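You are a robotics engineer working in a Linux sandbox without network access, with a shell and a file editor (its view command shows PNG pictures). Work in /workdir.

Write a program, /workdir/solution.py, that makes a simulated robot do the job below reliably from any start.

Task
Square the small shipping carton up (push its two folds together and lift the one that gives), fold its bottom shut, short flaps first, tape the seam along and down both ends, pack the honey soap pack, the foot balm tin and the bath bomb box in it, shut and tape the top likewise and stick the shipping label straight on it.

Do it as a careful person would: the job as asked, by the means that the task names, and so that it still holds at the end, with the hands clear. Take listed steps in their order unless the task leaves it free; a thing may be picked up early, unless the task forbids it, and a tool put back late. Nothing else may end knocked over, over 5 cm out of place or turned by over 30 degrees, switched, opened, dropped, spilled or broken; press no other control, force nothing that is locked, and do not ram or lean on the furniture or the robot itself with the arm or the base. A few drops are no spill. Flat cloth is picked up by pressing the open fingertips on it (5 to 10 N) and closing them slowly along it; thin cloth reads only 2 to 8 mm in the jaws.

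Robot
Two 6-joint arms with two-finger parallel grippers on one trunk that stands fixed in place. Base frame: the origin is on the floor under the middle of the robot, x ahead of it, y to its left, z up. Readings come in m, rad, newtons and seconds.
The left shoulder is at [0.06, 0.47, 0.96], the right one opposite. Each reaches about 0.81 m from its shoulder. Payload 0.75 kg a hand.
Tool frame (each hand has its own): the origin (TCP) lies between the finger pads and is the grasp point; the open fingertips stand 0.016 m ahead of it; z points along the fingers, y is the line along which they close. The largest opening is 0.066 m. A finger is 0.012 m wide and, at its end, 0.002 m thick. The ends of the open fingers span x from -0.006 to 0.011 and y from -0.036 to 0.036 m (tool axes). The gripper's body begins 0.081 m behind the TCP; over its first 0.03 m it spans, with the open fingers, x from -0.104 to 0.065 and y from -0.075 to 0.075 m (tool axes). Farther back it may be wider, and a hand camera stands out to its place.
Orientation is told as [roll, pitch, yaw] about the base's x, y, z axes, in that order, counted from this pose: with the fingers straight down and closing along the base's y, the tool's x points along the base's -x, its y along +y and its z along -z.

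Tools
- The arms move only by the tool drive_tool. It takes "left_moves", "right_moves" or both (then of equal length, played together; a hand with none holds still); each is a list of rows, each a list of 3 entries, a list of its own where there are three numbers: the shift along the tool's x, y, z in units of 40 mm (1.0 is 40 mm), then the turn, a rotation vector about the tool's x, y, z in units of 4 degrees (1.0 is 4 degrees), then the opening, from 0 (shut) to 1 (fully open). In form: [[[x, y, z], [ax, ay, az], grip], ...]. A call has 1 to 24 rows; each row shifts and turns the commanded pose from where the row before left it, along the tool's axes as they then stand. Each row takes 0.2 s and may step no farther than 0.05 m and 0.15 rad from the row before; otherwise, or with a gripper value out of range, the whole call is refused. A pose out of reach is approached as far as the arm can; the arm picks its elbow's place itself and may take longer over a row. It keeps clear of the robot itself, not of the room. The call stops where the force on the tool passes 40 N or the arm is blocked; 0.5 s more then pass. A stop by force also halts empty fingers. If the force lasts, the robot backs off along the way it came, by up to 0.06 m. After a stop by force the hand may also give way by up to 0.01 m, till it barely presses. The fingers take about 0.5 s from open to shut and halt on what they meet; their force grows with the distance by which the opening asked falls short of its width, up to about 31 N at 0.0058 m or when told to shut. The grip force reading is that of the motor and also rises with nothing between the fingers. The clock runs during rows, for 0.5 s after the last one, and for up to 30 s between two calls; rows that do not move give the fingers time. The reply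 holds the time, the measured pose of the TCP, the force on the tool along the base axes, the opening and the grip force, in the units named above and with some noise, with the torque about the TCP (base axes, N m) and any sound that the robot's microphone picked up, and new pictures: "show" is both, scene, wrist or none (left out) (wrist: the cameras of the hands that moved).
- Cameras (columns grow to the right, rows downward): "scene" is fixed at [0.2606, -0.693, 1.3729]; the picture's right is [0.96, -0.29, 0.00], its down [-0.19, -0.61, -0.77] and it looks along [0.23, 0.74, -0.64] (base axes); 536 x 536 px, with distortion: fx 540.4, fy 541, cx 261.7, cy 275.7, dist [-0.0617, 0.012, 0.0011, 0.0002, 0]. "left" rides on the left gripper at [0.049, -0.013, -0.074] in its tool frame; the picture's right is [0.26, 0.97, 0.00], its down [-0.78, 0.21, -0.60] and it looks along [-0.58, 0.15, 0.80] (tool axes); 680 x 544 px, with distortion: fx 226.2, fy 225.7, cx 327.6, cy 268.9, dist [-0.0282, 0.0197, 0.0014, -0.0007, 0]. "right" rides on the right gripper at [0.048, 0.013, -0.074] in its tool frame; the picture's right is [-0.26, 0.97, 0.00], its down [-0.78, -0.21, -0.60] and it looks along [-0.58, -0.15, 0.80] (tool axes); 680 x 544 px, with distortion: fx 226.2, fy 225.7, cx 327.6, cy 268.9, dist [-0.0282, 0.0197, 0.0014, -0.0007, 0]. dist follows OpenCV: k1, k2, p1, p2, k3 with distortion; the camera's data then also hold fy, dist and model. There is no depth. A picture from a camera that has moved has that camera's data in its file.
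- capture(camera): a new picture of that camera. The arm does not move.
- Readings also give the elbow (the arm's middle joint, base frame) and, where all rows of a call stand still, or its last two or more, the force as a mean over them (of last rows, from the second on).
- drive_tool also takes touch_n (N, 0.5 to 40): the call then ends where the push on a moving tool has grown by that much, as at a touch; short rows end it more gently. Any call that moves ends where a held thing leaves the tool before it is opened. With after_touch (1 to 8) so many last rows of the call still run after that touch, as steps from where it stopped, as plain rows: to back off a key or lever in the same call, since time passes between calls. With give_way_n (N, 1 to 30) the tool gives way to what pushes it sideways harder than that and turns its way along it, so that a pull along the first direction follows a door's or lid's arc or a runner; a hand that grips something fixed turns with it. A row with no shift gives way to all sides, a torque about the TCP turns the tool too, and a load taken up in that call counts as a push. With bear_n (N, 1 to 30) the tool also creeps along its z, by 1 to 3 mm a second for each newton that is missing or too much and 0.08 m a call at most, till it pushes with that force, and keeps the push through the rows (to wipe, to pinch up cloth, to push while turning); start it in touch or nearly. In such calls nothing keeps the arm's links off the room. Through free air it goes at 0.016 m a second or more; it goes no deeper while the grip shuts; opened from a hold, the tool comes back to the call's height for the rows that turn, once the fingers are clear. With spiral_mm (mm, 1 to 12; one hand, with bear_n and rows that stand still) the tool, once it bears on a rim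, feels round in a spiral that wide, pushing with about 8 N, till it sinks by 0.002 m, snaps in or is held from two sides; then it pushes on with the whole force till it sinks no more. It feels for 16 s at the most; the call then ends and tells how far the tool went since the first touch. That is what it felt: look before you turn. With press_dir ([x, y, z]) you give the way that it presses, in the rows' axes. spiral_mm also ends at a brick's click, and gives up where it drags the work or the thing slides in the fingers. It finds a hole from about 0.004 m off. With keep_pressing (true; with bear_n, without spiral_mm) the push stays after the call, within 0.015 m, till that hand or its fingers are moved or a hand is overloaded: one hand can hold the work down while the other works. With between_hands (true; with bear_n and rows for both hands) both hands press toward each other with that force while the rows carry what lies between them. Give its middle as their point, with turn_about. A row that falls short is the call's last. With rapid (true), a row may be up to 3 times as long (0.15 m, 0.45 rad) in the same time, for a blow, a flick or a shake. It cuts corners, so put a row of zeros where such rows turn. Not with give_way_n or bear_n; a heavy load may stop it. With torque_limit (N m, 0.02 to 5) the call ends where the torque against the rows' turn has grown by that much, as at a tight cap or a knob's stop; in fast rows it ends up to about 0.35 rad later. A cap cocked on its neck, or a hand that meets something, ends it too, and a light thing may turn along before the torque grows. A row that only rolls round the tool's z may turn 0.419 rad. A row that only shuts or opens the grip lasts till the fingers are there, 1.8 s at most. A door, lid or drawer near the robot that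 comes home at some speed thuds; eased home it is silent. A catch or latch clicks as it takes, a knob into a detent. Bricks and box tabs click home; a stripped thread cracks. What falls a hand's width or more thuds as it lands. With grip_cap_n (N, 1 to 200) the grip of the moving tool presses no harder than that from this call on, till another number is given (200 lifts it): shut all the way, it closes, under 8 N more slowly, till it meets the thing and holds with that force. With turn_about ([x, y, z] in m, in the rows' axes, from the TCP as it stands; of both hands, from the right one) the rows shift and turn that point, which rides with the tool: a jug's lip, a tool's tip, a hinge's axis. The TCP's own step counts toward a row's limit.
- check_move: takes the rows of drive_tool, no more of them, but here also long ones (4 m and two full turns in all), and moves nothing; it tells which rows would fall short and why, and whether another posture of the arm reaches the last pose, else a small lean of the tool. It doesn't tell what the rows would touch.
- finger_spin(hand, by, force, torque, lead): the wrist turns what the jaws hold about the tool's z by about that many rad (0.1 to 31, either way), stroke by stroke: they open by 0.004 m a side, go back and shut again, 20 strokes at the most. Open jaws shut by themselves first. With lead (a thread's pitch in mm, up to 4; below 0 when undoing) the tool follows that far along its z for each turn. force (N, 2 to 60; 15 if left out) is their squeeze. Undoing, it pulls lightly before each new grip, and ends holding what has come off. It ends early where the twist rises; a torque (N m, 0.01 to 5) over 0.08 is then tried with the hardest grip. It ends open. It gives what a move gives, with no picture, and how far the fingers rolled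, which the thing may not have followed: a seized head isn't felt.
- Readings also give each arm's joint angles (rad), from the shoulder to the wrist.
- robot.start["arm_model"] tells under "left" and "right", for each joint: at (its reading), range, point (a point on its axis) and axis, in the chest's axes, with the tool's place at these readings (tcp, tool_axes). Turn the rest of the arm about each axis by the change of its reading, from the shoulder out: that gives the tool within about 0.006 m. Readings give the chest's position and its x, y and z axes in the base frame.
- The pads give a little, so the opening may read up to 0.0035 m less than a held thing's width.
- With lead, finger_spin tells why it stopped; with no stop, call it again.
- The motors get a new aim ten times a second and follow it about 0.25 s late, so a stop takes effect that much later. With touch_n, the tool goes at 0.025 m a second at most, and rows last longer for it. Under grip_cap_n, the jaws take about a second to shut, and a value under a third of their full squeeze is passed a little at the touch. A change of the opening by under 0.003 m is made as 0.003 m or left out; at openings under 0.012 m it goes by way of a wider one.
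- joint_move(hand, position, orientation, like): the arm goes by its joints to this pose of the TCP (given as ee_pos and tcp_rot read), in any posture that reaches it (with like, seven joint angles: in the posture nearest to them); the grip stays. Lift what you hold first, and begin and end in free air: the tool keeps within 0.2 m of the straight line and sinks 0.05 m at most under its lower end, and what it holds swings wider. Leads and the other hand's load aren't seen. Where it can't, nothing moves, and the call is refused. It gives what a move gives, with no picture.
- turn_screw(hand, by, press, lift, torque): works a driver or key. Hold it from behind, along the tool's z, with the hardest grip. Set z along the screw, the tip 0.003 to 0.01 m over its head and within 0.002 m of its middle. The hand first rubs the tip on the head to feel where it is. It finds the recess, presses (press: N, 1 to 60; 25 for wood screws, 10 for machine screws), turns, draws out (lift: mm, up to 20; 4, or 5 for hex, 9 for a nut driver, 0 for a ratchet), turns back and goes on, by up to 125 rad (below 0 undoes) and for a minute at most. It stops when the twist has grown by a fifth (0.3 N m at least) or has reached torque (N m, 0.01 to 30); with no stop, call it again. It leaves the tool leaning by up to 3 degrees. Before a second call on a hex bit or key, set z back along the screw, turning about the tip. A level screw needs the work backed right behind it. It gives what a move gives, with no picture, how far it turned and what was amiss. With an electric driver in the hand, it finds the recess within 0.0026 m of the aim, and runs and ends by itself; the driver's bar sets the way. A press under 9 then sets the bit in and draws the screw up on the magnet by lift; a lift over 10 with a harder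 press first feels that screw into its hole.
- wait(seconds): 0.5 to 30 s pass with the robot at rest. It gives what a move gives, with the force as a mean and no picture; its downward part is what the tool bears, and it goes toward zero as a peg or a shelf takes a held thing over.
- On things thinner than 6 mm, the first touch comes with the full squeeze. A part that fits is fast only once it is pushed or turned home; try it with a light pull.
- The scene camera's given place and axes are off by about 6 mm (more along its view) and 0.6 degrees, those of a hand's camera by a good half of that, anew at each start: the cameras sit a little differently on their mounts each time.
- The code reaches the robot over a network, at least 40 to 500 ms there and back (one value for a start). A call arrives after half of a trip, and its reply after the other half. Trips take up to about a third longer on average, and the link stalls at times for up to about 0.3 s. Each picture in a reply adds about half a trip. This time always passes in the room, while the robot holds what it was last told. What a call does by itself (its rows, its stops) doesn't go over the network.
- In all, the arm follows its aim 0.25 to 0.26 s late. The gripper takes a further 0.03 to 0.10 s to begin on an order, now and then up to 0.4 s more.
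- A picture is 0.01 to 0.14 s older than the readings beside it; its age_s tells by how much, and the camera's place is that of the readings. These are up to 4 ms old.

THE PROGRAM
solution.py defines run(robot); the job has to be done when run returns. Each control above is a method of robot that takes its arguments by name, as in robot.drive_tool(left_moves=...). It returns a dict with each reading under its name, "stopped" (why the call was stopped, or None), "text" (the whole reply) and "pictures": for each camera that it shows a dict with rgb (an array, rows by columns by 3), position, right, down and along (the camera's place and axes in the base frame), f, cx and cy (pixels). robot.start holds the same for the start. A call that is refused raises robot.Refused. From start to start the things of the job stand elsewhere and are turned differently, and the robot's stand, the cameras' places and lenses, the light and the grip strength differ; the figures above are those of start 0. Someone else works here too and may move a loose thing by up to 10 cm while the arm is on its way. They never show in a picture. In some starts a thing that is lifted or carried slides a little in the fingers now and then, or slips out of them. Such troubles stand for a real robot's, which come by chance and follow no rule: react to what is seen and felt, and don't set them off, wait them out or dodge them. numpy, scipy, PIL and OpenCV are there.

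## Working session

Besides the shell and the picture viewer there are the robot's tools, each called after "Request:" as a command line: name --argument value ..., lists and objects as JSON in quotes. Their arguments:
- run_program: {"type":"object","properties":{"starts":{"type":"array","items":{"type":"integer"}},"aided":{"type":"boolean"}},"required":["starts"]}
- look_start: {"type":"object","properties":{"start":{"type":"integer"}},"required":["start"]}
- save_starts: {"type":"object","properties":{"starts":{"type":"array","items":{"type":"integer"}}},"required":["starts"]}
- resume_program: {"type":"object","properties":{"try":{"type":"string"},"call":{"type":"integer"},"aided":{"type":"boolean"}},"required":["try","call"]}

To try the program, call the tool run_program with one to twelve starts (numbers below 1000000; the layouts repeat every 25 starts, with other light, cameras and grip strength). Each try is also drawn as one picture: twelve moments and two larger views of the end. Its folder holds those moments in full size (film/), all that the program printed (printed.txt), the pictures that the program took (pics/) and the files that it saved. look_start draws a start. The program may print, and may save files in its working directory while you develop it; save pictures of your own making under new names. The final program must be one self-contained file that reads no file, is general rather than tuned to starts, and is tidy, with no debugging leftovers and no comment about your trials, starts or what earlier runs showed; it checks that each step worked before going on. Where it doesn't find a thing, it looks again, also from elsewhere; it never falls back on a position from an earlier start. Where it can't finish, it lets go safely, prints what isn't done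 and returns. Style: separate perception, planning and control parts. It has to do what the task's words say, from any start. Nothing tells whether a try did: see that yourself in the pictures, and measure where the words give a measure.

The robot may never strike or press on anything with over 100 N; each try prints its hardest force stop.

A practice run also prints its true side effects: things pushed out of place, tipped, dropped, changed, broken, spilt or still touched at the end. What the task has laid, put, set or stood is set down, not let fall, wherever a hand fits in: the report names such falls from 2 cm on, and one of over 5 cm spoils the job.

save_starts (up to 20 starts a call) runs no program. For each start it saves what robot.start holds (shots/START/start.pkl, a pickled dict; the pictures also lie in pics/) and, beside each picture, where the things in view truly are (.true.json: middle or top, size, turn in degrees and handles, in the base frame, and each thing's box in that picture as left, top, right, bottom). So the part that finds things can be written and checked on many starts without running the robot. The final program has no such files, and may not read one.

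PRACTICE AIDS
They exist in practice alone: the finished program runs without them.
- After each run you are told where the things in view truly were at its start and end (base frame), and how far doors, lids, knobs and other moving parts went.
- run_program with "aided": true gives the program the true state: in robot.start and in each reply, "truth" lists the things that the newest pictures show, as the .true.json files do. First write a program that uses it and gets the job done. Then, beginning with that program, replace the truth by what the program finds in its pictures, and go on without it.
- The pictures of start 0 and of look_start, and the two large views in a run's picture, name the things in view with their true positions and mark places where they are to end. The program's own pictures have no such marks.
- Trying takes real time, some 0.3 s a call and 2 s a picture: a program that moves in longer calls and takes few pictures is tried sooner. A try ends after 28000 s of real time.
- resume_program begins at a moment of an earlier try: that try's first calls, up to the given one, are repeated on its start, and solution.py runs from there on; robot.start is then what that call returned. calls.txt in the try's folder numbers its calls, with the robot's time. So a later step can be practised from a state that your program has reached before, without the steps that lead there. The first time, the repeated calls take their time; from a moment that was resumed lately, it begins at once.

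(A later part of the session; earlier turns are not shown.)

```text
Trouble in the step 'fold the long flaps of the bottom': the carton cannot be brought into reach
Trouble in the step 'fold the long flaps of the bottom': the carton cannot be brought into reach
Trouble in the step 'fold the long flaps of the bottom': the carton cannot be brought into reach
gave up at fold the long flaps of the bottom

start 29: the program ran to its end; ended at 2038 s after 1359 calls; force stops 0; side effects: none; picture: runs/090_start29/film.png
truly, at the start (base frame, m): small shipping carton middle [0.441, -0.173, 0.742], turned -83.0 degrees; honey soap pack middle [0.434, 0.2, 0.754], turned 27.0 degrees; small shipping carton inside top [0.397, -0.179, 0.818], turned -83.0 degrees; foot balm tin middle [0.61, -0.058, 0.756], turned 176.0 degrees; bath bomb box middle [0.452, 0.019, 0.761], turned -149.0 degrees; shipping label middle [0.562, 0.109, 0.815], turned -102.0 degrees; small shipping carton left bottom flap middle [0.353, -0.149, 0.748], turned to 0.0 degrees (shut 90.0, open 0.0); small shipping carton front bottom flap middle [0.353, -0.184, 0.742], turned to 0.0 degrees (shut 90.0, open 0.0); small shipping carton left wall middle [0.437, -0.138, 0.748], turned to 2.0 degrees (shut 90.0, open 0.0); label feeder middle [0.587, 0.103, 0.777], turned -102.0 degrees; small shipping carton back bottom flap middle [0.371, -0.333, 0.751], turned to 0.0 degrees (shut 90.0, open 0.0); small shipping carton left top flap middle [0.521, -0.128, 0.748], turned to 0.0 degrees (shut 90.0, open 0.0); small shipping carton back wall middle [0.46, -0.322, 0.751], turned to 178.0 degrees (shut 90.0, open 0.0); small shipping carton front top flap middle [0.529, -0.162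, 0.742], turned to 0.0 degrees (shut 90.0, open 0.0); small shipping carton back top flap middle [0.548, -0.311, 0.751], turned to 0.0 degrees (shut 90.0, open 0.0)
truly, at the end (base frame, m): small shipping carton middle [0.481, 0.023, 0.792], turned -34.0 degrees; shipping label middle [0.457, -0.014, 0.845], turned -123.0 degrees; blue tape gun middle [0.563, -0.605, 0.769], turned 4.0 degrees
truly, parts that move: small shipping carton left bottom flap turns from 90 (shut) to 0 (open) degrees: 0 at the start, 0 to 159.7 on the way, 89.7 at the end; small shipping carton front bottom flap turns from 90 (shut) to 0 (open) degrees: 0 at the start, -0.2 to 90.6 on the way, 90 at the end; small shipping carton left wall turns from 90 (shut) to 0 (open) degrees: 2 at the start, 2 to 134.6 on the way, 92.4 at the end; small shipping carton back bottom flap turns from 90 (shut) to 0 (open) degrees: 0 at the start, -0.2 to 90.6 on the way, 90 at the end; small shipping carton left top flap turns from 90 (shut) to 0 (open) degrees: 0 at the start, 0 to 158.2 on the way, 95 at the end; small shipping carton back wall turns from 90 (shut) to 0 (open) degrees: 178 at the start, 45.4 to 178 on the way, 87.6 at the end; small shipping carton front top flap turns from 90 (shut) to 0 (open) degrees: 0 at the start, -72.1 to 90.3 on the way, 90.3 at the end; small shipping carton back top flap turns from 90 (shut) to 0 (open) degrees: 0 at the start, -74.2 to 90.4 on the way, 89.9 at the end
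Trouble in the step 'make room': a move was stopped: stopped in row 24 (left hand): the held thing left the tool; the commanded pose is now the measured one
Trouble in the step 'pack the goods': a move was stopped: stopped in row 5 (left hand): the held thing left the tool; the commanded pose is now the measured one
Trouble in the step 'pack the goods': a move was stopped: stopped in row 19 (left hand): the held thing left the tool; the commanded pose is now the measured one
Trouble in the step 'fold the short flaps of the top': a hand has met something on its way

start 48: the program ran to its end; ended at 2600 s after 1717 calls; force stops 0; side effects: none; picture: runs/090_start48/film.png
truly, at the start (base frame, m): small shipping carton middle [0.29, -0.268, 0.742], turned -90.0 degrees; honey soap pack middle [0.324, 0.055, 0.754], turned 82.0 degrees; small shipping carton inside top [0.245, -0.268, 0.818], turned -90.0 degrees; foot balm tin middle [0.443, 0.112, 0.756], turned 151.0 degrees; bath bomb box middle [0.415, -0.082, 0.761], turned 15.0 degrees; shipping label middle [0.508, -0.088, 0.815], turned -77.0 degrees; small shipping carton back top flap middle [0.379, -0.417, 0.751], turned to 0.0 degrees (shut 90.0, open 0.0); small shipping carton front top flap middle [0.379, -0.267, 0.742], turned to 0.0 degrees (shut 90.0, open 0.0); small shipping carton left top flap middle [0.374, -0.232, 0.748], turned to 0.0 degrees (shut 90.0, open 0.0); small shipping carton back wall middle [0.291, -0.418, 0.751], turned to 178.0 degrees (shut 90.0, open 0.0); small shipping carton left wall middle [0.289, -0.233, 0.748], turned to 2.0 degrees (shut 90.0, open 0.0); small shipping carton back bottom flap middle [0.202, -0.418, 0.751], turned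 to 0.0 degrees (shut 90.0, open 0.0); small shipping carton front bottom flap middle [0.201, -0.268, 0.742], turned to 0.0 degrees (shut 90.0, open 0.0); small shipping carton left bottom flap middle [0.205, -0.233, 0.748], turned to 0.0 degrees (shut 90.0, open 0.0); blue tape gun middle [0.435, -0.573, 0.769], turned 8.0 degrees; label feeder middle [0.533, -0.083, 0.777], turned -77.0 degrees
truly, at the end (base frame, m): small shipping carton middle [0.415, -0.112, 0.792], turned -48.0 degrees; shipping label middle [0.511, -0.094, 0.815], turned -69.0 degrees; small shipping carton left wall middle [0.283, -0.08, 0.792], turned to 89.5 degrees (shut 90.0, open 0.0); small shipping carton left top flap middle [0.309, -0.108, 0.836], turned to 95.4 degrees (shut 90.0, open 0.0); small shipping carton front top flap middle [0.387, -0.137, 0.843], turned to 90.6 degrees (shut 90.0, open 0.0); small shipping carton right top flap middle [0.407, -0.219, 0.836], turned to 94.4 degrees (shut 90.0, open 0.0); small shipping carton back top flap middle [0.33, -0.19, 0.843], turned to 90.4 degrees (shut 90.0, open 0.0); small shipping carton back wall middle [0.301, -0.215, 0.792], turned to 90.5 degrees (shut 90.0, open 0.0); small shipping carton right wall middle [0.433, -0.247, 0.792], turned to 89.5 degrees (shut 90.0, open 0.0); label feeder middle [0.533, -0.083, 0.777], turned -77.0 degrees; leaflet middle [0.726, -0.307, 0.873], turned -89.0 degrees
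truly, parts that move: small shipping carton back top flap turns from 90 (shut) to 0 (open) degrees: 0 at the start, -73.6 to 90.7 on the way, 90.4 at the end; small shipping carton front top flap turns from 90 (shut) to 0 (open) degrees: 0 at the start, -73.3 to 90.6 on the way, 90.6 at the end; small shipping carton left top flap turns from 90 (shut) to 0 (open) degrees: 0 at the start, 0 to 159.3 on the way, 95.4 at the end; small shipping carton back wall turns from 90 (shut) to 0 (open) degrees: 178 at the start, 45.1 to 178 on the way, 90.5 at the end; small shipping carton left wall turns from 90 (shut) to 0 (open) degrees: 2 at the start, 2 to 134.9 on the way, 89.5 at the end; small shipping carton back bottom flap turns from 90 (shut) to 0 (open) degrees: 0 at the start, 0 to 90.8 on the way, 90 at the end; small shipping carton front bottom flap turns from 90 (shut) to 0 (open) degrees: 0 at the start, -3.5 to 90.7 on the way, 90 at the end; small shipping carton left bottom flap turns from 90 (shut) to 0 (open) degrees: 0 at the start, 0 to 159.2 on the way, 89.7 at the end
Trouble in the step 'square the carton up': the carton cannot be brought into reach
Trouble in the step 'tape the seam of the top': a move was stopped: stopped (right hand): the held thing left the tool; the commanded pose is now the measured one
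crash at lay the label on the carton
```

```bash
cd /workdir/runs && for d in 090_*; do echo $d $(stat -c '%w' $d/log.txt | cut -c12-19) $(stat -c '%y' $d/log.txt | cut -c12-19) $(grep '^== ' $d/log.txt | tail -1); done; for s in 26 33 46 48; do echo "--- $s"; grep -n '^==\|^!!\|untaped\|gun_in_view' 090_start$s/log.txt | cut -c1-230; done
```

```text
090_start25 01:05:22 02:05:38 == end #1245 t1844 cpu136
090_start26 01:04:41 02:30:59 == 13 put the gun back and check the seam of the top #1214 t1856 cpu137
090_start27 01:04:01 02:04:01 == end #1247 t1700 cpu143
090_start29 01:05:23 02:12:27 == end #1357 t2038 cpu162
090_start32 01:05:25 02:06:51 == end #1268 t1826 cpu151
090_start33 01:04:02 01:47:52 == end #724 t1283 cpu112
090_start34 01:04:02 02:11:21 == end #1405 t1907 cpu186
090_start37 01:05:23 02:15:02 == end #1249 t2240 cpu139
090_start43 01:04:42 02:10:58 == end #1427 t1960 cpu181
090_start45 01:04:02 02:01:46 == end #1199 t1637 cpu127
090_start46 01:04:41 01:29:17 == end #504 t680 cpu105
090_start48 01:04:42 02:31:44 == 14 lay the label on the carton #1705 t2580 cpu571
--- 26
1:== 0 find the things #0 t0 cpu1
10:== 1 make room #65 t98 cpu16
38:== 2 square the carton up #145 t229 cpu20
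71:== 3 stand it up #257 t414 cpu49
80:== 4 fold the short flaps of the bottom #286 t461 cpu53
119:== 5 fold the long flaps of the bottom #440 t674 cpu65
140:== 6 tape the seam of the bottom #531 t802 cpu73
147:  gun_in_view #555 t839 tape gun [548 -259 1117] -147 err[6 -3 -4] yaw -148.0 tilt 76 agree 0.61 3s
148:  gun_in_view #566 t854 tape gun [554 -249 1111] 143 err[5 -2 -3] yaw 139.0 tilt 90 agree 0.56 2s
186:== 7 put the gun back and check the seam of the bottom #616 t941 cpu81
193:  untaped 0.00
194:== 8 turn the carton over #637 t972 cpu83
201:== 9 pack the goods #672 t1036 cpu86
256:== 10 fold the short flaps of the top #854 t1308 cpu102
279:== 11 fold the long flaps of the top #956 t1452 cpu108
300:== 12 tape the seam of the top #1053 t1590 cpu118
307:  gun_in_view #1074 t1624 tape gun [540 -140 1040] -156 err[3 -2 -3] yaw -161.0 tilt 83 agree 0.57 2s
308:!! FAILED the seam is out of reach as the tape gun hangs sight_gun:210 < tape:237 #1074
330:  gun_in_view #1154 t1747 tape gun [591 -145 1034] 93 err[4 -2 -2] yaw 93.0 tilt 98 agree 0.59 2s
331:  gun_in_view #1163 t1758 tape gun [592 -151 1039] 145 err[4 -2 -2] yaw 144.0 tilt 91 agree 0.55 2s
372:== 13 put the gun back and check the seam of the top #1214 t1856 cpu137
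379:  untaped 0.50
386:  gun_in_view #1257 t1921 tape gun [583 -154 1043] -158 err[4 -2 -2] yaw -160.0 tilt 84 agree 0.60 2s
387:  gun_in_view #1266 t1933 tape gun [587 -149 1040] 148 err[3 -2 -2] yaw 143.0 tilt 91 agree 0.55 2s
435:  untaped 0.50
442:  gun_in_view #1361 t2098 tape gun [584 -149 1040] 176 err[4 -3 -2] yaw 171.0 tilt 88 agree 0.58 2s
491:  untaped 0.50
492:!! FAILED the tape does not lie on the seam finish_seam:271 #1433
499:  untaped 0.50
512:  gun_in_view #1506 t2329 tape gun [584 -150 1035] 91 err[4 -3 -2] yaw 89.0 tilt 97 agree 0.51 2s
513:  gun_in_view #1515 t2341 tape gun [580 -156 1037] 146 err[4 -2 -2] yaw 140.0 tilt 90 agree 0.56 3s
560:  untaped 0.50
567:  gun_in_view #1610 t2505 tape gun [577 -155 1039] 178 err[3 -2 -3] yaw 173.0 tilt 87 agree 0.57 1s
--- 33
1:== 0 find the things #0 t0 cpu1
10:== 1 make room #65 t111 cpu14
17:!! FAILED a move was stopped: stopped in row 11 (left hand): the held thing left the tool take:124 < drive:150 < follow:136 < follow:64 < move_good:221 < park:241 < clear_table:250 #77
51:== 2 square the carton up #182 t310 cpu20
84:== 3 stand it up #289 t524 cpu65
93:== 4 fold the short flaps of the bottom #316 t576 cpu71
132:== 5 fold the long flaps of the bottom #475 t832 cpu85
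153:== 6 tape the seam of the bottom #573 t988 cpu93
162:!! FAILED a move was stopped: stopped in row 16 (right hand): the held thing left the tool take:124 < drive:150 < follow:136 < follow:64 < salvage_gun:173 < fetch_gun:186 < tape:236 #593
186:  gun_in_view #664 t1161 tape gun [563 -225 1114] -178 err[4 -3 -2] yaw 158.0 tilt 89 agree 0.47 2s
220:== 7 put the gun back and check the seam of the bottom #715 t1267 cpu111
221:!! FAILED TypeError 'NoneType' object is not subscriptable put_back:208 < stow_gun:193 < finish_seam:265 #715
225:!! FAILED TypeError 'NoneType' object is not subscriptable put_back:208 < free_hands:364 < recover:371 #719
228:!! FAILED TypeError 'NoneType' object is not subscriptable put_back:208 < free_hands:364 < recover:371 #722
230:!! FAILED TypeError 'NoneType' object is not subscriptable put_back:208 < free_hands:364 < recover:371 #724
231:== end #724 t1283 cpu112
--- 46
1:== 0 find the things #0 t0 cpu1
10:== 1 make room #65 t83 cpu17
24:!! FAILED the left hand does not hold what it should check_grip:198 < grasp:185 < take:191 < move_good:219 < park:241 < clear_table:250 #104
51:== 2 square the carton up #185 t229 cpu22
77:== 3 stand it up #270 t359 cpu47
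86:== 4 fold the short flaps of the bottom #300 t405 cpu53
125:== 5 fold the long flaps of the bottom #465 t633 cpu89
126:!! FAILED the carton cannot be brought into reach bring:298 < fold_long_flaps:118 #465
132:!! FAILED the carton cannot be brought into reach bring:298 < fold_long_flaps:118 #478
138:!! FAILED the carton cannot be brought into reach bring:298 < fold_long_flaps:118 #491
144:!! FAILED the carton cannot be brought into reach bring:298 < fold_long_flaps:118 #504
145:== end #504 t680 cpu105
--- 48
1:== 0 find the things #0 t0 cpu1
10:== 1 make room #65 t86 cpu19
47:== 2 square the carton up #163 t228 cpu25
111:!! FAILED the carton cannot be brought into reach bring:298 < square_up:26 #374
163:== 3 stand it up #538 t961 cpu413
172:== 4 fold the short flaps of the bottom #563 t1002 cpu420
211:== 5 fold the long flaps of the bottom #716 t1188 cpu435
240:== 6 tape the seam of the bottom #838 t1345 cpu452
247:  gun_in_view #864 t1380 tape gun [461 -314 1115] 154 err[-7 -16 -2] yaw -162.0 tilt 80 agree 0.34 3s
285:== 7 put the gun back and check the seam of the bottom #921 t1477 cpu458
292:  untaped 1.00
299:  gun_in_view #968 t1538 tape gun [462 -311 1109] 111 err[5 -3 -3] yaw 113.0 tilt 93 agree 0.58 3s
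346:  untaped 0.00
347:== 8 turn the carton over #1043 t1655 cpu469
360:== 9 pack the goods #1103 t1744 cpu477
427:== 10 fold the short flaps of the top #1319 t2036 cpu510
450:== 11 fold the long flaps of the top #1420 t2164 cpu516
479:== 12 tape the seam of the top #1541 t2344 cpu557
487:!! FAILED a move was stopped: stopped (right hand): the held thing left the tool take:124 < swing:218 < travel:48 < begin:145 < sight_gun:206 < tape:237 #1554
511:  gun_in_view #1633 t2476 tape gun [478 -340 1037] 142 err[3 -4 -2] yaw 141.0 tilt 89 agree 0.54 1s
551:== 13 put the gun back and check the seam of the top #1684 t2553 cpu569
558:  untaped 0.00
559:== 14 lay the label on the carton #1705 t2580 cpu571
```

```bash
cd /workdir/runs && sed -n 300,445p 090_start26/log.txt | cut -c1-210 | grep -v "follow\|   lift_gun\|put_back\|grasp"
```

```text
== 12 tape the seam of the top #1053 t1590 cpu118
  confirm #1059 t1599 tape gun [488 -608 768] 5 err[6 -2 -1] yaw 4.0 tilt 0 agree 0.81 0s
  ready for fetch_gun #1060 right room 12 
  gun_in_view #1074 t1624 tape gun [540 -140 1040] -156 err[3 -2 -3] yaw -161.0 tilt 83 agree 0.57 2s
!! FAILED the seam is out of reach as the tape gun hangs sight_gun:210 < tape:237 #1074
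    let_go:201 #1076 L[397 20 1096] lag[1 1 -0] a0.3 w65.6 F[-1 2 -1]
    free_hands:362 #1077 L[384 38 1148] lag[0 -1 -1] a0.2 w65.6 F[0 0 -2]
    free_hands:362 #1078 R[525 -142 1146] lag[1 -2 -1] a0.1 w21.6 F[1 0 -5]
    let_go:201 #1084 R[435 -630 763] lag[2 -0 2] a0.8 w45.6 F[-1 0 2]
  locate #1093 t1657 carton [393 3 790] az-34.5 [90 52 54 92 98] err[3 -1 -2]~1 true fold 89.3 [53 53 93 96] [90 90 90 ?] yaw -35.0 tilt 90 agree 0.95 1s
  locate #1099 t1663 tape gun [489 -609 769] 4 err[7 -2 -0] yaw 4.0 tilt 0 agree 0.73 4s
  confirm #1111 t1683 carton [393 3 790] az-34.5 [90 52 53 92 98] err[4 -1 -2]~1 true fold 89.3 [53 53 93 96] [90 90 90 ?] yaw -35.0 tilt 90 agree 0.87 0s
  ready for bring #1117 right room 12 to [435 -25 790] -32
    clamp:277 #1118 R[446 -108 805] lag[2 -1 1] a0.5 w65.9 F[1 -6 1] L[339 116 806] lag[-0 -1 0] a0.1 w65.9 F[-5 8 1]
    clamp:278 #1119 R[494 -132 806] lag[2 -2 -0] a0.7 w65.9 F[1 -7 3] L[374 84 807] lag[0 -0 0] a0.7 w65.9 F[-6 9 4]
    clamp:279 #1120 R[511 -168 846] lag[1 -2 -0] a0.6 w65.6 F[0 0 -2] L[358 119 847] lag[0 2 0] a0.4 w65.6 F[1 -0 -2]
  locate #1130 t1710 carton [431 -21 790] az-30.7 [91 51 54 92 98] err[3 -0 -2]~1 true fold 89.3 [53 53 93 96] [90 90 90 ?] yaw -31.0 tilt 90 agree 0.97 1s
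  confirm #1136 t1718 tape gun [489 -609 769] 4 err[7 -2 -0] yaw 4.0 tilt 0 agree 0.84 0s
  ready for fetch_gun #1138 right room 12 
  gun_in_view #1154 t1747 tape gun [591 -145 1034] 93 err[4 -2 -2] yaw 93.0 tilt 98 agree 0.59 2s
  gun_in_view #1163 t1758 tape gun [592 -151 1039] 145 err[4 -2 -2] yaw 144.0 tilt 91 agree 0.55 2s
  confirm #1169 t1765 carton [431 -21 790] az-30.9 [91 51 54 92 98] err[4 -0 -2]~0 true fold 89.3 [53 53 93 96] [90 90 90 ?] yaw -31.0 tilt 90 agree 0.96 0s
  ready for tape #1172 left room 12 
    tape:239 #1173 L[372 13 867] lag[-1 2 -9] a1.1 w31.1 F[-1 -1 8]
    press [0 0 0] #1174 L[371 14 858] lag[-0 2 -0] a0.5 w30.8 F[1 -2 15]
  locate #1178 t1778 carton [432 -20 790] az-31.5 [91 90 89 90 90] err[5 0 -2]~1 true fold 89.3 [90 91 94 96] [90 90 90 ?] yaw -31.0 tilt 90 agree 0.96 0s
    set_roller:218 #1179 R[609 -121 971] lag[2 -0 1] a0.5 w21.6 F[-0 0 -4]
      heard rip #1182 roller[121 1 -63]
    press [-22 13 0] #1184 R[589 -106 976] lag[0 -2 -4] a2.5 w21.9 F[8 -1 -4]
    roller in hand [172 34 106]
         [5 0 -2]~1 true fold 89.3 [90 91 94 96] [? ? ? ?] yaw -31.0 tilt 90 tape gun [593 -116 914] 150 err[2 -0 -2] yaw 141.0 tilt 91
      heard snap, rip, rip #1186 roller[115 1 -2]
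    roll_end:229 #1186 R[587 -104 1036] lag[2 -4 -3] a2.4 w22.1 F[5 -2 -6]
    set_roller:218 #1187 R[563 -94 1060] lag[1 1 -2] a0.3 w21.6 F[4 2 -4]
      heard rip #1189 roller[100 -3 12]
    press [0 0 -5] #1189 R[563 -95 1053] lag[1 2 -0] a0.4 w21.6 F[1 0 2]
    roller in hand [172 34 106]
         [5 0 -2]~1 true fold 89.3 [90 91 94 96] [? ? ? ?] yaw -31.0 tilt 90 tape gun [569 -107 991] 153 err[3 -2 -2] yaw 142.0 tilt 91
      heard rip #1191 roller[61 -2 12]
    tape:247 #1191 R[516 -65 1057] lag[-5 5 0] a0.5 w21.6 F[3 0 4]
    tape:249 #1192 L[358 23 940] lag[-0 1 1] a0.2 w65.6 F[1 -3 1]
      REFUSED joint_move it found no way there; nothing moved
    glide:223 #1194 L[595 128 1324] lag[-0 1 2] a0.8 w65.6 F[-2 1 1]
    tape:251 #1199 L[469 45 841] lag[-0 -3 -0] a0.3 w44.8 F[-0 0 1]
    press [0 0 -1] #1201 L[470 45 839] lag[-1 -3 -0] a0.1 w45.6 F[-2 3 11]
      heard rip, rip #1202 roller[-3 -1 11]
    tape:254 #1202 R[437 -16 1059] lag[-2 2 1] a0.4 w21.6 F[3 1 3]
      heard rip, rip #1203 roller[-50 -1 12]
    tape:254 #1203 R[390 12 1060] lag[-4 4 -0] a0.2 w21.6 F[3 2 3]
      heard rip, rip #1204 roller[-99 -1 12]
    tape:254 #1204 R[348 39 1059] lag[-3 2 1] a0.7 w21.6 F[-0 -2 4]
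    set_roller:218 #1205 R[188 136 972] lag[1 1 3] a0.4 w21.6 F[1 -3 -4]
      heard rip #1206 roller[-128 1 -7]
    press [13 -8 -0] #1208 R[202 129 980] lag[-0 0 -5] a1.6 w21.6 F[-4 7 -3]
    roller in hand [172 34 106]
         [5 -3 -2]~2 true fold 89.3 [90 91 94 96] [? ? ? ?] yaw -32.0 tilt 90 tape gun [250 92 960] -31 err[4 -1 -0] yaw -31.0 tilt 90
    roll_end:229 #1210 R[185 142 947] lag[17 -13 -31] a4.9 w23.0 F[-10 7 12]
    roll_end:229 #1212 R[190 141 949] lag[12 -12 -33] a4.7 w22.7 F[-11 7 13]
    tape:256 #1213 R[269 85 1088] lag[3 1 0] a0.2 w21.6 F[-0 0 -5]
      heard snap #1214 roller[-192 -3 41]
    tape:257 #1214 L[480 62 884] lag[-1 -2 -3] a0.6 w44.8 F[1 -0 -2]
== 13 put the gun back and check the seam of the top #1214 t1856 cpu137
    let_go:201 #1221 R[435 -630 764] lag[1 -1 1] a0.5 w45.6 F[-0 -0 2]
  confirm #1226 t1875 tape gun [490 -612 768] 4 err[6 -2 -1] yaw 4.0 tilt 0 agree 0.85 0s
  locate #1235 t1888 carton [430 -16 790] az-31.5 [91 82 75 90 90] err[3 -1 -2]~1 true fold 89.3 [90 91 94 96] [? ? ? ?] yaw -32.0 tilt 90 agree 0.89 1s
  untaped 0.50
  confirm #1241 t1896 tape gun [490 -612 768] 4 err[6 -2 -1] yaw 4.0 tilt 0 agree 0.85 0s
  ready for fetch_gun #1242 right room 12 
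  gun_in_view #1257 t1921 tape gun [583 -154 1043] -158 err[4 -2 -2] yaw -160.0 tilt 84 agree 0.60 2s
  gun_in_view #1266 t1933 tape gun [587 -149 1040] 148 err[3 -2 -2] yaw 143.0 tilt 91 agree 0.55 2s
  confirm #1272 t1940 carton [430 -17 790] az-31.8 [91 82 75 90 90] err[3 -1 -2]~1 true fold 89.3 [90 91 94 96] [? ? ? ?] yaw -32.0 tilt 90 agree 0.90 0s
  ready for tape #1274 left room 12 
    tape:239 #1275 L[370 19 860] lag[1 1 -2] a0.4 w28.9 F[0 -0 0]
    press [0 0 -1] #1277 L[371 20 858] lag[0 -0 0] a0.4 w28.9 F[0 1 18]
  locate #1281 t1953 carton [431 -16 791] az-31.9 [91 90 90 90 90] err[4 0 -1]~1 true fold 89.3 [90 91 94 96] [? ? ? ?] yaw -32.0 tilt 90 agree 0.94 0s
    set_roller:218 #1282 R[608 -122 967] lag[0 3 1] a0.3 w21.6 F[-2 1 -3]
      heard rip #1283 roller[125 -1 -69]
      heard rip #1284 roller[123 0 -62]
    press [-21 13 0] #1287 R[587 -105 973] lag[0 -0 -5] a2.4 w21.9 F[9 -1 -4]
    roller in hand [178 34 84]
         [4 0 -1]~1 true fold 89.3 [90 91 94 96] [? ? ? ?] yaw -32.0 tilt 90 tape gun [592 -115 916] 148 err[2 -1 -0] yaw 140.0 tilt 91
      heard snap, rip, rip #1289 roller[116 1 -4]
    roll_end:229 #1289 R[586 -102 1029] lag[1 -4 -1] a2.1 w22.1 F[3 -1 -6]
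      heard rip #1290 roller[100 -0 19]
    set_roller:218 #1290 R[564 -91 1054] lag[-1 0 -1] a0.4 w21.6 F[4 2 -3]
    press [0 0 -3] #1292 R[562 -92 1049] lag[1 1 1] a0.4 w21.6 F[0 -0 2]
    roller in hand [178 34 84]
         [5 0 -1]~1 true fold 89.3 [90 91 94 96] [? ? ? ?] yaw -32.0 tilt 90 tape gun [568 -103 993] 152 err[3 -2 -0] yaw 141.0 tilt 91
      heard rip #1294 roller[58 -1 14]
    tape:247 #1294 R[513 -61 1054] lag[-3 3 -0] a0.8 w21.6 F[2 2 3]
    tape:249 #1295 L[357 29 943] lag[1 -1 -1] a0.1 w65.9 F[2 -2 1]
      REFUSED joint_move it found no way there; nothing moved
    glide:223 #1297 L[596 127 1327] lag[-1 3 1] a0.6 w65.9 F[-3 1 -0]
    tape:251 #1303 L[473 47 843] lag[-4 -1 -2] a0.6 w45.1 F[0 -1 1]
    press [0 0 -2] #1305 L[471 47 839] lag[-3 -1 0] a0.4 w45.9 F[2 0 11]
      heard rip, rip #1306 roller[-3 1 14]
    tape:254 #1306 R[438 -11 1056] lag[-2 -0 0] a0.2 w21.6 F[2 1 3]
      heard rip #1307 roller[-51 -1 14]
    tape:254 #1307 R[391 17 1056] lag[-4 2 1] a0.5 w21.6 F[2 2 3]
      heard rip, rip #1308 roller[-101 1 14]
    tape:254 #1308 R[348 44 1057] lag[-3 1 0] a0.4 w21.6 F[1 -3 2]
    set_roller:218 #1309 R[195 140 973] lag[-2 -1 -0] a0.9 w21.6 F[1 -3 -3]
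      heard rip #1310 roller[-128 2 -7]
    press [13 -8 -0] #1312 R[206 132 979] lag[-0 -0 -6] a1.9 w21.6 F[-5 7 -4]
    roller in hand [178 34 84]
         [5 -2 -1]~2 true fold 89.3 [90 91 94 95] [? ? ? ?] yaw -33.0 tilt 90 tape gun [250 98 961] -32 err[1 -1 -0] yaw -31.0 tilt 91
    roll_end:229 #1314 R[188 146 946] lag[18 -14 -33] a5.2 w23.0 F[-10 9 12]
    roll_end:229 #1316 R[191 144 947] lag[15 -13 -34] a5.8 w22.4 F[-11 7 14]
    tape:256 #1317 R[273 89 1084] lag[-1 1 -2] a0.3 w21.6 F[-0 0 -6]
    tape:257 #1318 L[481 62 883] lag[-2 1 -2] a0.7 w45.1 F[0 -1 -1]
      heard snap #1319 roller[172 -99 403]
    let_go:201 #1325 R[436 -631 766] lag[0 0 -1] a0.6 w45.6 F[0 1 2]
  confirm #1330 t2050 tape gun [490 -610 768] 5 err[7 -2 -1] yaw 4.0 tilt 0 agree 0.87 0s
  locate #1339 t2063 carton [430 -13 791] az-32.1 [91 90 90 90 90] err[4 -0 -1]~0 true fold 89.3 [90 91 94 95] [? ? ? ?] yaw -32.0 tilt 90 agree 0.89 1s
  untaped 0.50
  confirm #1345 t2071 tape gun [490 -610 768] 5 err[7 -2 -1] yaw 4.0 tilt 0 agree 0.85 0s
  ready for fetch_gun #1346 right room 12 
  gun_in_view #1361 t2098 tape gun [584 -149 1040] 176 err[4 -3 -2] yaw 171.0 tilt 88 agree 0.58 2s
  confirm #1368 t2106 carton [430 -13 791] az-32.3 [91 90 90 90 90] err[4 -1 -1]~1 true fold 89.3 [90 91 94 95] [? ? ? ?] yaw -32.0 tilt 90 agree 0.90 0s
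  ready for tape #1370 left room 12 
    tape:239 #1371 L[370 23 859] lag[1 1 -0] a0.3 w30.5 F[-0 1 2]
```

```bash
cd /workdir/runs && sed -n 153,232p 090_start33/log.txt | cut -c1-200 | grep -v "heard"; echo; sed -n '1,9p;77,132p' 090_start46/log.txt | cut -c1-200 | grep -v "^    "
```

```text
== 6 tape the seam of the bottom #573 t988 cpu93
  confirm #581 t1000 tape gun [618 -620 769] 4 err[6 -2 -0] yaw 4.0 tilt 0 agree 0.68 0s
  ready for salvage_gun #584 right room 12 
    grasp:181 #585 R[503 -648 762] lag[0 2 1] a0.2 w45.8 F[1 0 0]
    grasp:184 #586 R[503 -648 761] lag[0 1 2] a0.2 w21.7 F[0 1 3]
    lift_gun:146 #587 R[501 -648 843] lag[3 2 0] a0.8 w21.7 F[1 -0 -4]
    lift_gun:148 #588 R[502 -649 1057] lag[1 2 1] a0.3 w21.7 F[-4 1 -5]
    salvage_gun:171 #592 R[693 -635 1037] lag[-0 1 2] a0.7 w21.7 F[-1 0 -4]
      STOP stopped in row 16 (right hand): the held thing left the tool; the commanded pose is now th #593 left[354 28 1054] F[0 -0 -1] right[613 -633 982] F[-0 0 -0]
!! FAILED a move was stopped: stopped in row 16 (right hand): the held thing left the tool take:124 < drive:150 < follow:136 < follow:64 < salvage_gun:173 < fetch_gun:186 < tape:236 #593
    let_go:201 #595 L[355 24 1055] lag[2 -1 -4] a0.1 w66.1 F[0 0 0]
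    free_hands:362 #596 L[347 37 1108] lag[-1 1 3] a0.3 w66.1 F[0 0 -1]
    let_go:201 #597 R[615 -639 990] lag[-2 0 -7] a0.9 w19.9 F[0 -1 -0]
    free_hands:362 #598 R[600 -640 1060] lag[-1 0 -15] a1.7 w19.9 F[-1 0 -1]
  locate #606 t1048 carton [420 -72 864] az-36.8 [92 51 53 102 114] err[2 -1 -2]~1 true fold 91.7 [53 53 98 96] [1 1 -0 0] yaw -37.0 tilt 90 agree 0.92 1s
  locate #612 t1056 tape gun [574 -609 768] -14 err[3 -3 1] yaw -14.0 tilt 176 agree 0.74 5s
  confirm #618 t1067 tape gun [575 -609 768] -14 err[4 -3 1] yaw -14.0 tilt 176 agree 0.87 0s
  ready for salvage_gun #620 right room 12 
    grasp:181 #621 R[468 -562 763] lag[-1 -1 0] a0.3 w45.8 F[1 -1 1]
    grasp:184 #622 R[468 -562 762] lag[-1 -1 1] a0.2 w22.0 F[-0 0 2]
    lift_gun:146 #623 R[465 -561 841] lag[2 -2 2] a0.6 w22.0 F[1 -1 -4]
    lift_gun:148 #624 R[468 -561 1052] lag[-1 -3 -2] a0.2 w21.7 F[0 1 -5]
    salvage_gun:171 #629 R[643 -637 1036] lag[-0 0 2] a0.7 w21.7 F[-0 0 -2]
    salvage_gun:173 #631 R[455 -652 789] lag[-1 2 -2] a0.8 w21.7 F[0 0 1]
    let_go:201 #632 R[453 -651 787] lag[1 1 -0] a0.4 w45.8 F[-1 1 0]
    salvage_gun:175 #633 R[454 -651 887] lag[-0 1 0] a0.4 w45.8 F[-0 0 -1]
  locate #639 t1115 tape gun [579 -627 769] 3 err[5 -2 -0] yaw 4.0 tilt 0 agree 0.70 4s
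  confirm #646 t1129 tape gun [575 -627 769] 3 err[1 -2 -0] yaw 4.0 tilt 0 agree 0.71 0s
  ready for fetch_gun #649 right room 12 
    grasp:181 #650 R[523 -649 762] lag[0 1 -0] a0.6 w45.8 F[0 -0 1]
    grasp:184 #651 R[522 -649 762] lag[0 1 0] a0.6 w22.7 F[0 1 4]
    lift_gun:146 #652 R[522 -649 841] lag[1 0 1] a0.5 w21.7 F[0 -0 -5]
    lift_gun:148 #653 R[523 -649 1022] lag[0 1 0] a0.4 w21.7 F[-3 1 -5]
  gun_in_view #664 t1161 tape gun [563 -225 1114] -178 err[4 -3 -2] yaw 158.0 tilt 89 agree 0.47 2s
  confirm #671 t1172 carton [419 -72 864] az-36.9 [92 51 53 102 114] err[2 -1 -2]~1 true fold 91.7 [53 53 98 96] [1 1 ? 0] yaw -37.0 tilt 90 agree 0.93 0s
  ready for tape #672 left room 12 
    tape:239 #673 L[361 -32 945] lag[1 3 -13] a1.7 w30.4 F[-1 0 7]
    press [0 0 0] #674 L[361 -30 933] lag[0 2 -1] a0.8 w30.4 F[2 -3 17]
  locate #678 t1183 carton [421 -72 864] az-36.4 [90 90 90 90 90] err[3 -0 -2]~1 true fold 90.0 [91 91 98 98] [1 ? ? 0] yaw -36.0 tilt 90 agree 0.93 1s
    set_roller:218 #679 R[591 -183 1043] lag[0 0 2] a0.3 w21.7 F[0 0 -4]
    press [-28 21 -0] #684 R[562 -161 1046] lag[1 -2 -1] a1.9 w22.7 F[8 -1 -3]
    roller in hand [152 31 129]
         [3 -1 -2]~1 true fold 90.0 [91 91 98 98] [1 ? ? 0] yaw -36.0 tilt 90 tape gun [564 -176 986] 143 err[-1 1 1] yaw 88.0 tilt 93
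    roll_end:229 #686 R[561 -159 1103] lag[2 -3 1] a1.8 w22.7 F[-0 -3 -5]
    set_roller:218 #687 R[546 -151 1133] lag[1 0 -4] a0.2 w22.0 F[4 2 -2]
    press [0 0 -2] #689 R[548 -154 1127] lag[-1 4 1] a1.4 w22.0 F[4 0 3]
    roller in hand [152 31 129]
         [3 -1 -2]~1 true fold 90.0 [91 91 98 98] [1 ? ? 0] yaw -36.0 tilt 90 tape gun [554 -174 1068] 154 err[2 0 2] yaw 58.0 tilt 91
    tape:247 #691 R[521 -140 1112] lag[-25 26 18] a4.1 w22.7 F[10 -2 -3]
    tape:249 #692 L[346 -16 1014] lag[-1 0 -2] a0.2 w65.8 F[2 -4 1]
    tape:251 #700 L[494 -33 914] lag[-3 -2 0] a0.5 w45.1 F[0 0 1]
    press [0 0 -2] #702 L[494 -33 912] lag[-3 -2 -0] a0.3 w46.5 F[-2 4 14]
    tape:254 #703 R[452 -84 1112] lag[-26 22 21] a4.5 w22.7 F[9 -1 -4]
    tape:254 #704 R[381 -29 1114] lag[-0 1 19] a2.8 w21.7 F[-1 -2 -5]
    tape:254 #705 R[343 -2 1117] lag[-2 3 16] a2.3 w21.7 F[-2 -3 -5]
    set_roller:218 #706 R[200 107 1046] lag[-4 0 -2] a0.7 w22.0 F[0 -2 -1]
    press [28 -21 0] #709 R[248 77 1044] lag[-24 9 0] a2.9 w21.7 F[-1 6 -5]
    roller in hand [152 31 129]
         [31 -137 -2]~112 true fold 89.1 [? ? ? 95] [? ? ? 0] yaw -62.0 tilt 90 tape gun [286 31 1029] -39 err[-1 6 6] yaw -39.0 tilt 89
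    roll_end:229 #711 R[252 76 986] lag[-28 11 -1] a3.3 w21.7 F[0 -2 -2]
    roll_end:229 #713 R[257 72 983] lag[-32 14 2] a3.9 w21.7 F[0 1 -3]
    tape:256 #714 R[270 49 1158] lag[1 3 -1] a0.4 w21.7 F[-1 1 -6]
    tape:257 #715 L[502 -19 952] lag[1 -0 2] a0.2 w44.8 F[0 0 -1]
== 7 put the gun back and check the seam of the bottom #715 t1267 cpu111
!! FAILED TypeError 'NoneType' object is not subscriptable put_back:208 < stow_gun:193 < finish_seam:265 #715
    let_go:201 #717 L[503 -19 956] lag[0 -0 -2] a0.4 w64.8 F[3 -2 -1]
    free_hands:362 #718 L[505 3 1010] lag[1 -0 -3] a0.2 w64.8 F[-0 0 -1]
    free_hands:362 #719 R[253 31 1213] lag[1 3 -1] a0.3 w21.7 F[-1 2 -5]
!! FAILED TypeError 'NoneType' object is not subscriptable put_back:208 < free_hands:364 < recover:371 #719
    let_go:201 #721 L[506 4 1014] lag[-1 -1 -7] a0.7 w64.8 F[-1 -0 -1]
    free_hands:362 #722 R[234 13 1259] lag[3 2 5] a0.6 w21.7 F[-1 -4 -7]
!! FAILED TypeError 'NoneType' object is not subscriptable put_back:208 < free_hands:364 < recover:371 #722
    let_go:201 #724 L[506 4 1015] lag[-1 -1 -8] a0.8 w64.8 F[0 -0 0]
!! FAILED TypeError 'NoneType' object is not subscriptable put_back:208 < free_hands:364 < recover:371 #724
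== end #724 t1283 cpu112

== 0 find the things #0 t0 cpu1
   carton [509 -156 746] az-72.0 [1 2 -0 0 0] err[2 2 -0]~2 true fold 2.0 [0 0 ? 0] [0 0 ? 0] yaw -72.0 tilt 0
   honey soa [494 232 754] 92 err[0 2 -0] yaw 92.0 tilt 0
   bath bomb [451 119 761] 5 err[1 2 0] yaw -85.0 tilt 0
   label [615 244 815] 10 err[-1 2 0] yaw -80.0 tilt 0
   foot balm [581 117 755] 8 err[1 2 -1] yaw -29.0 tilt 0
   tape gun [605 -548 768] -1
   feeder [615 244 815] 10
   edge 0.38 leaflet [790 -123 740] offsets [-0.9  0.3 -0.1  2.2  0.2 -0.3 -0.5  0.3  0.1  2.  -1.7 -2.7] seal [495 -10] -74 pack [485 110] -30
== 3 stand it up #270 t359 cpu47
  confirm #281 t374 carton [456 -66 818] az-80.2 [80 3 0 0 1] err[1 1 1]~1 true fold 80.6 [1 0 -0 0] [0 0 0 0] yaw -80.0 tilt 0 agree 0.86 0s
  ready for stand_up #286 right room 8 to [491 -116 866] -110
  locate #300 t405 carton [475 -125 866] az-103.2 [73 -2 5 0 8] err[3 1 0]~1 true fold 73.1 [-1 0 1 0] [1 ? 0 0] yaw -103.0 tilt 90 agree 0.86 1s
== 4 fold the short flaps of the bottom #300 t405 cpu53
  confirm #309 t418 carton [475 -125 866] az-103.1 [73 -2 5 0 8] err[3 1 0]~1 true fold 73.1 [-1 0 1 0] [1 0 ? 0] yaw -103.0 tilt 90 agree 0.78 0s
  ready for bring #312 left room 12 to [475 -15 866] -84
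  locate #326 t438 carton [472 -21 866] az-84.4 [74 -2 4 3 6] err[4 0 -0]~1 true fold 73.8 [-1 0 1 1] [1 ? 0 0] yaw -85.0 tilt 90 agree 0.93 1s
  confirm #338 t451 carton [472 -20 866] az-84.8 [74 -2 4 3 6] err[4 1 -0]~0 true fold 73.8 [-1 0 1 1] [1 ? 0 0] yaw -85.0 tilt 90 agree 0.83 0s
  ready for fold_short_flaps #344 right room 12 to [472 -20 866] -85
  locate #358 t473 carton [473 -20 865] az-83.9 [91 -2 4 4 1] err[3 0 -1]~1 true fold 90.9 [-1 0 1 1] [1 ? 0 0] yaw -84.0 tilt 90 agree 0.96 1s
  confirm #373 t517 carton [473 -20 865] az-84.3 [91 -2 4 4 1] err[3 1 -1]~1 true fold 90.9 [-1 0 1 1] [? 1 0 0] yaw -84.0 tilt 90 agree 0.88 0s
  ready for fold_short_flaps #382 left room 3 
  confirm #388 t536 carton [472 -19 865] az-83.0 [90 -2 4 4 1] err[3 -0 -1]~2 true fold 90.5 [-1 0 3 1] [? 1 0 0] yaw -84.0 tilt 90 agree 0.91 0s
  locate #416 t577 carton [470 -18 865] az-82.0 [88 -2 4 4 90] err[3 0 -1]~1 true fold 88.6 [-1 0 1 95] [0 ? 0 0] yaw -83.0 tilt 90 agree 0.96 1s
  short_flap_angle 92.00
  confirm #426 t586 carton [470 -18 865] az-82.1 [88 -2 3 4 92] err[4 1 -1]~1 true fold 88.6 [-1 0 1 95] [? -0 0 0] yaw -83.0 tilt 90 agree 0.88 0s
  ready for fold_short_flaps #429 right room 12 
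  confirm #435 t594 carton [472 -17 865] az-82.2 [88 -2 4 4 92] err[3 -0 -1]~1 true fold 87.5 [-1 2 1 95] [? -0 0 0] yaw -82.0 tilt 90 agree 0.89 0s
  locate #465 t633 carton [474 -26 865] az-81.3 [92 -2 4 90 92] err[3 0 -1]~1 true fold 92.1 [-1 1 97 95] [1 ? 0 0] yaw -82.0 tilt 90 agree 0.93 1s
  short_flap_angle 94.00
== 5 fold the long flaps of the bottom #465 t633 cpu89
!! FAILED the carton cannot be brought into reach bring:298 < fold_long_flaps:118 #465
  locate #478 t649 carton [474 -26 864] az-81.2 [92 -2 4 94 92] err[3 0 -2]~1 true fold 92.1 [-1 1 97 95] [1 ? 0 0] yaw -82.0 tilt 90 agree 0.95 1s
!! FAILED the carton cannot be brought into reach bring:298 < fold_long_flaps:118 #478
```

View /workdir/runs/090_start26/film.png

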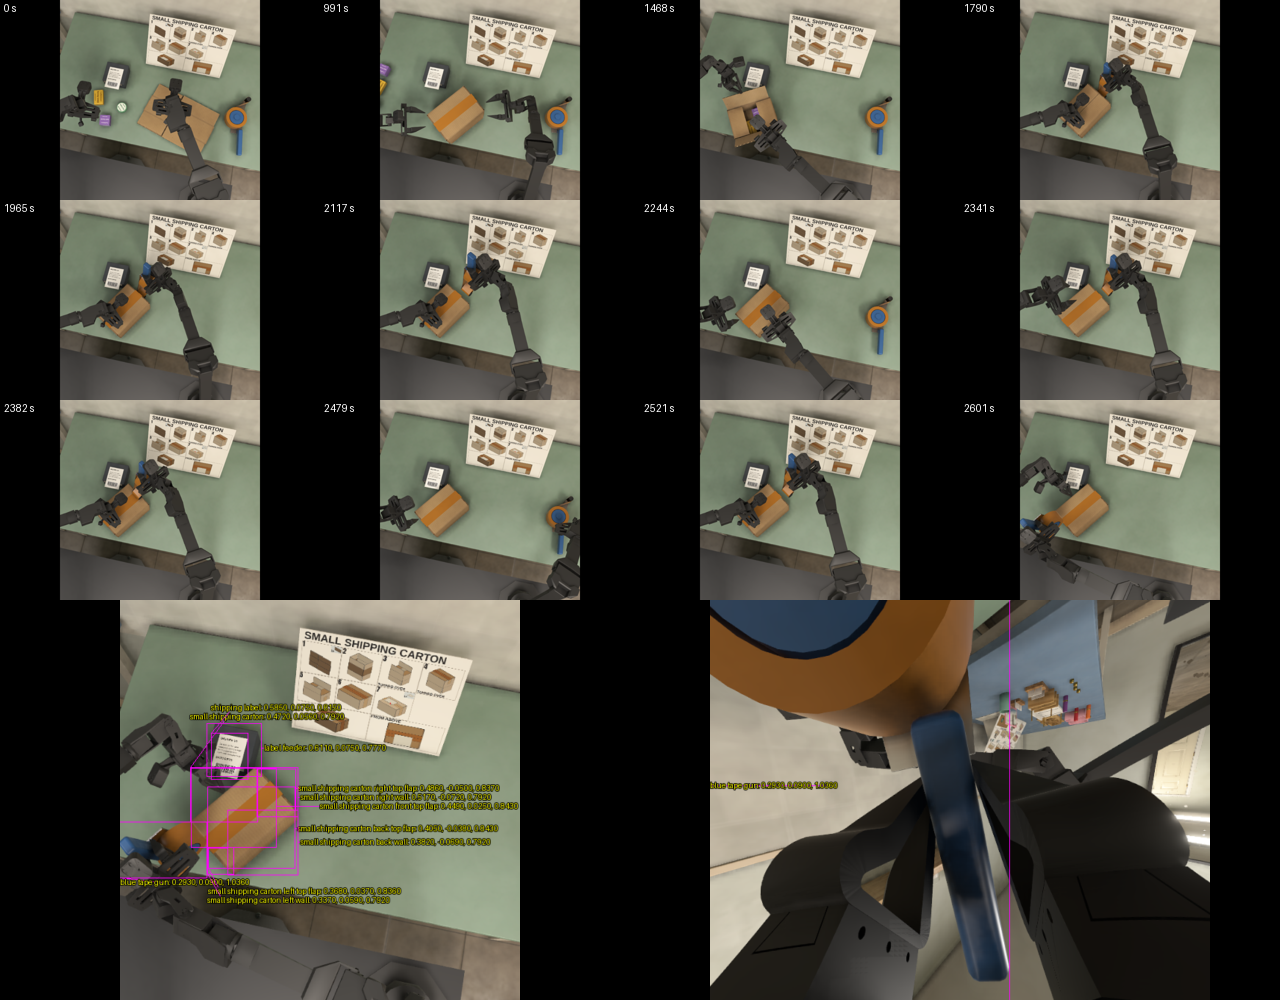

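```bash
cd /workdir && export OMP_NUM_THREADS=1 && cat dev/st.py | head -30; cat /tmp/why.py | head -40; grep -n "TRUNK\b" src/a_geo.py src/b_things.py | head; grep -n "HAND_BODY\|def body_blocks\|def arm_blocks" -A7 src/a_geo.py src/b_things.py | head -70; sed -n 186,219p runs/090_start33/log.txt | grep heard; python3 dev/pic.py 3 090 26:1209:scene 26:1311:scene 26:1313:scene 33:685:scene 33:690:scene 33:710:scene; ls runs/090_start26/pics | grep -c . ; ls runs/090_start26/film runs/090_start33/film | tr '\n' ' '
```

```text
"""load checkpoints of a run"""
import sys; sys.path.insert(0,'/workdir/dev')
from tr import *
from g_job import *
def states(run):
    out=[]
    with open(sorted(glob.glob(f'/workdir/runs/{run}*'),key=len)[0]+'/state.pkl','rb') as f:
        while True:
            try: out.append(pickle.load(f))
            except EOFError: return out
def state(run,call=None):
    S=states(run); return (S[-1] if call is None else [s for s in S if s[0]==call][-1])[-1]
import sys,time; sys.path.insert(0,'/workdir/dev')
from st import *
mm=lambda v:(np.array(v)*1e3).round().astype(int)
def why(P,hand,way,places=(),held=NOTHING,moved=(),near=NOTHING):
    L=P.linkage[hand]; sls=[L.slack(p) for p in way]; sl=min(sls)
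    if sl<=0: return 'slack %d@%d'%(sl*1e3,np.argmin(sls))
    out=[]
    for qs in np.unwrap([L.postures(p) for p in way],axis=0).swapaxes(0,1):
        lw=leeway(qs)
        if lw<-0.006: continue
        bodies=np.array([body_blocks(L,q) for q in qs]); around=P.obstacles(moved)
        bl=np.concatenate([bodies,[np.concatenate([finger_blocks(p),p.p+held@p.R.T]) for p in way]],1)
        ob=np.array([[clearance(b,o[None]) for o in around] for b in bl]); i,j=np.unravel_index(ob.argmin(),ob.shape)
        t='sl%d@%d lw%d ob%d@%d/%d gr%d'%(sl*1e3,np.argmin(sls),lw*1e3,ob.min()*1e3,i,j,P.granted(hand,qs)*1e3)
        if len(near): t+=' near%d'%(clearance(bodies.reshape(-1,8,3),near)*1e3+8)
        if places:
            pl=np.array([[clearance(p.blocks(),o[None]) for o in around] for p in places]); i,j=np.unravel_index(pl.argmin(),pl.shape); t+=' pl%d@%d/%d'%(pl.min()*1e3,i,j)
        out.append(t)
    return ' ; '.join(out) or 'leeway'
src/b_things.py:252:TRUNK = np.array([box((-200, 172), (-600, 600), (770, 835)), box((-60, 150), (380, 560), (835, 1000)),
src/b_things.py:249:HAND_BODY = np.array([box((-22, 22), (-75, 75), (-90, -65)), box((40, 65), (-25, 25), (-88, -60)),
src/b_things.py-250-                      box((-108, -60), (-22, 22), (-125, -78)), box((-60, 40), (-20, 20), (-120, -80)),
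src/b_things.py-251-                      box((-35, 35), (-35, 35), (-230, -90))])
src/b_things.py-252-TRUNK = np.array([box((-200, 172), (-600, 600), (770, 835)), box((-60, 150), (380, 560), (835, 1000)),
src/b_things.py-253-                  box((-60, 150), (-560, -380), (835, 1000))])
src/b_things.py-254-TABLE_TOP = np.array([box((0, 2000), (-2000, 2000), (0, 1000 * TABLE))])
src/b_things.py-255-FINGER = np.array([box((-28, 28), (0, 22), (-65, -30)), box((-19, 19), (0, 13), (-30, -5)),
src/b_things.py-256-                   box((-9, 11), (0, 6), (-5, 16))])
--
src/b_things.py:264:def body_blocks(linkage, q):
src/b_things.py-265-    """The hand's body and the forearm."""
src/b_things.py-266-    points, lines, p, R = linkage.chain(q)
src/b_things.py-267-    forearm = block((points[2] + points[3]) / 2, (points[3] - points[2]) * 0.55, 0.035 * lines[1],
src/b_things.py-268-                    0.035 * cross(lines[1], lines[3]))
src/b_things.py:269:    return np.concatenate([p + HAND_BODY @ R.T, forearm[None]])
src/b_things.py-270-
src/b_things.py-271-
src/b_things.py:272:def arm_blocks(linkage, q, width):
src/b_things.py-273-    return np.concatenate([body_blocks(linkage, q), finger_blocks(linkage.forward(q).but(width=width))])
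src/b_things.py-274-
src/b_things.py-275-
src/b_things.py-276-def clearance(these, those, enough=0.05):
src/b_things.py-277-    """The least gap between two groups of blocks, below zero where they overlap."""
src/b_things.py-278-    rough = np.maximum(these.min(1)[:, None] - those.max(1), those.min(1) - these.max(1)[:, None]).max(2)
src/b_things.py-279-    i, j = np.nonzero(rough < enough)
      heard rip, rip #686 roller[105 0 -5]
      heard rip #688 roller[106 -6 14]
      heard rip #691 roller[100 -13 -4]
      heard snap #709 roller[-80 -1 -7]
26 1209; 26 1293; 26 1313; 33 685; 33 690; 33 710; 704
runs/090_start26/film: 00_0s.png 01_991s.png 02_1468s.png 03_1790s.png 04_1965s.png 05_2117s.png 06_2244s.png 07_2341s.png 08_2382s.png 09_2479s.png 10_2521s.png 11_2601s.png  runs/090_start33/film: 00_0s.png 01_67s.png 02_180s.png 03_311s.png 04_506s.png 05_615s.png 06_784s.png 07_939s.png 08_1056s.png 09_1129s.png 10_1197s.png 11_1283s.png 
```

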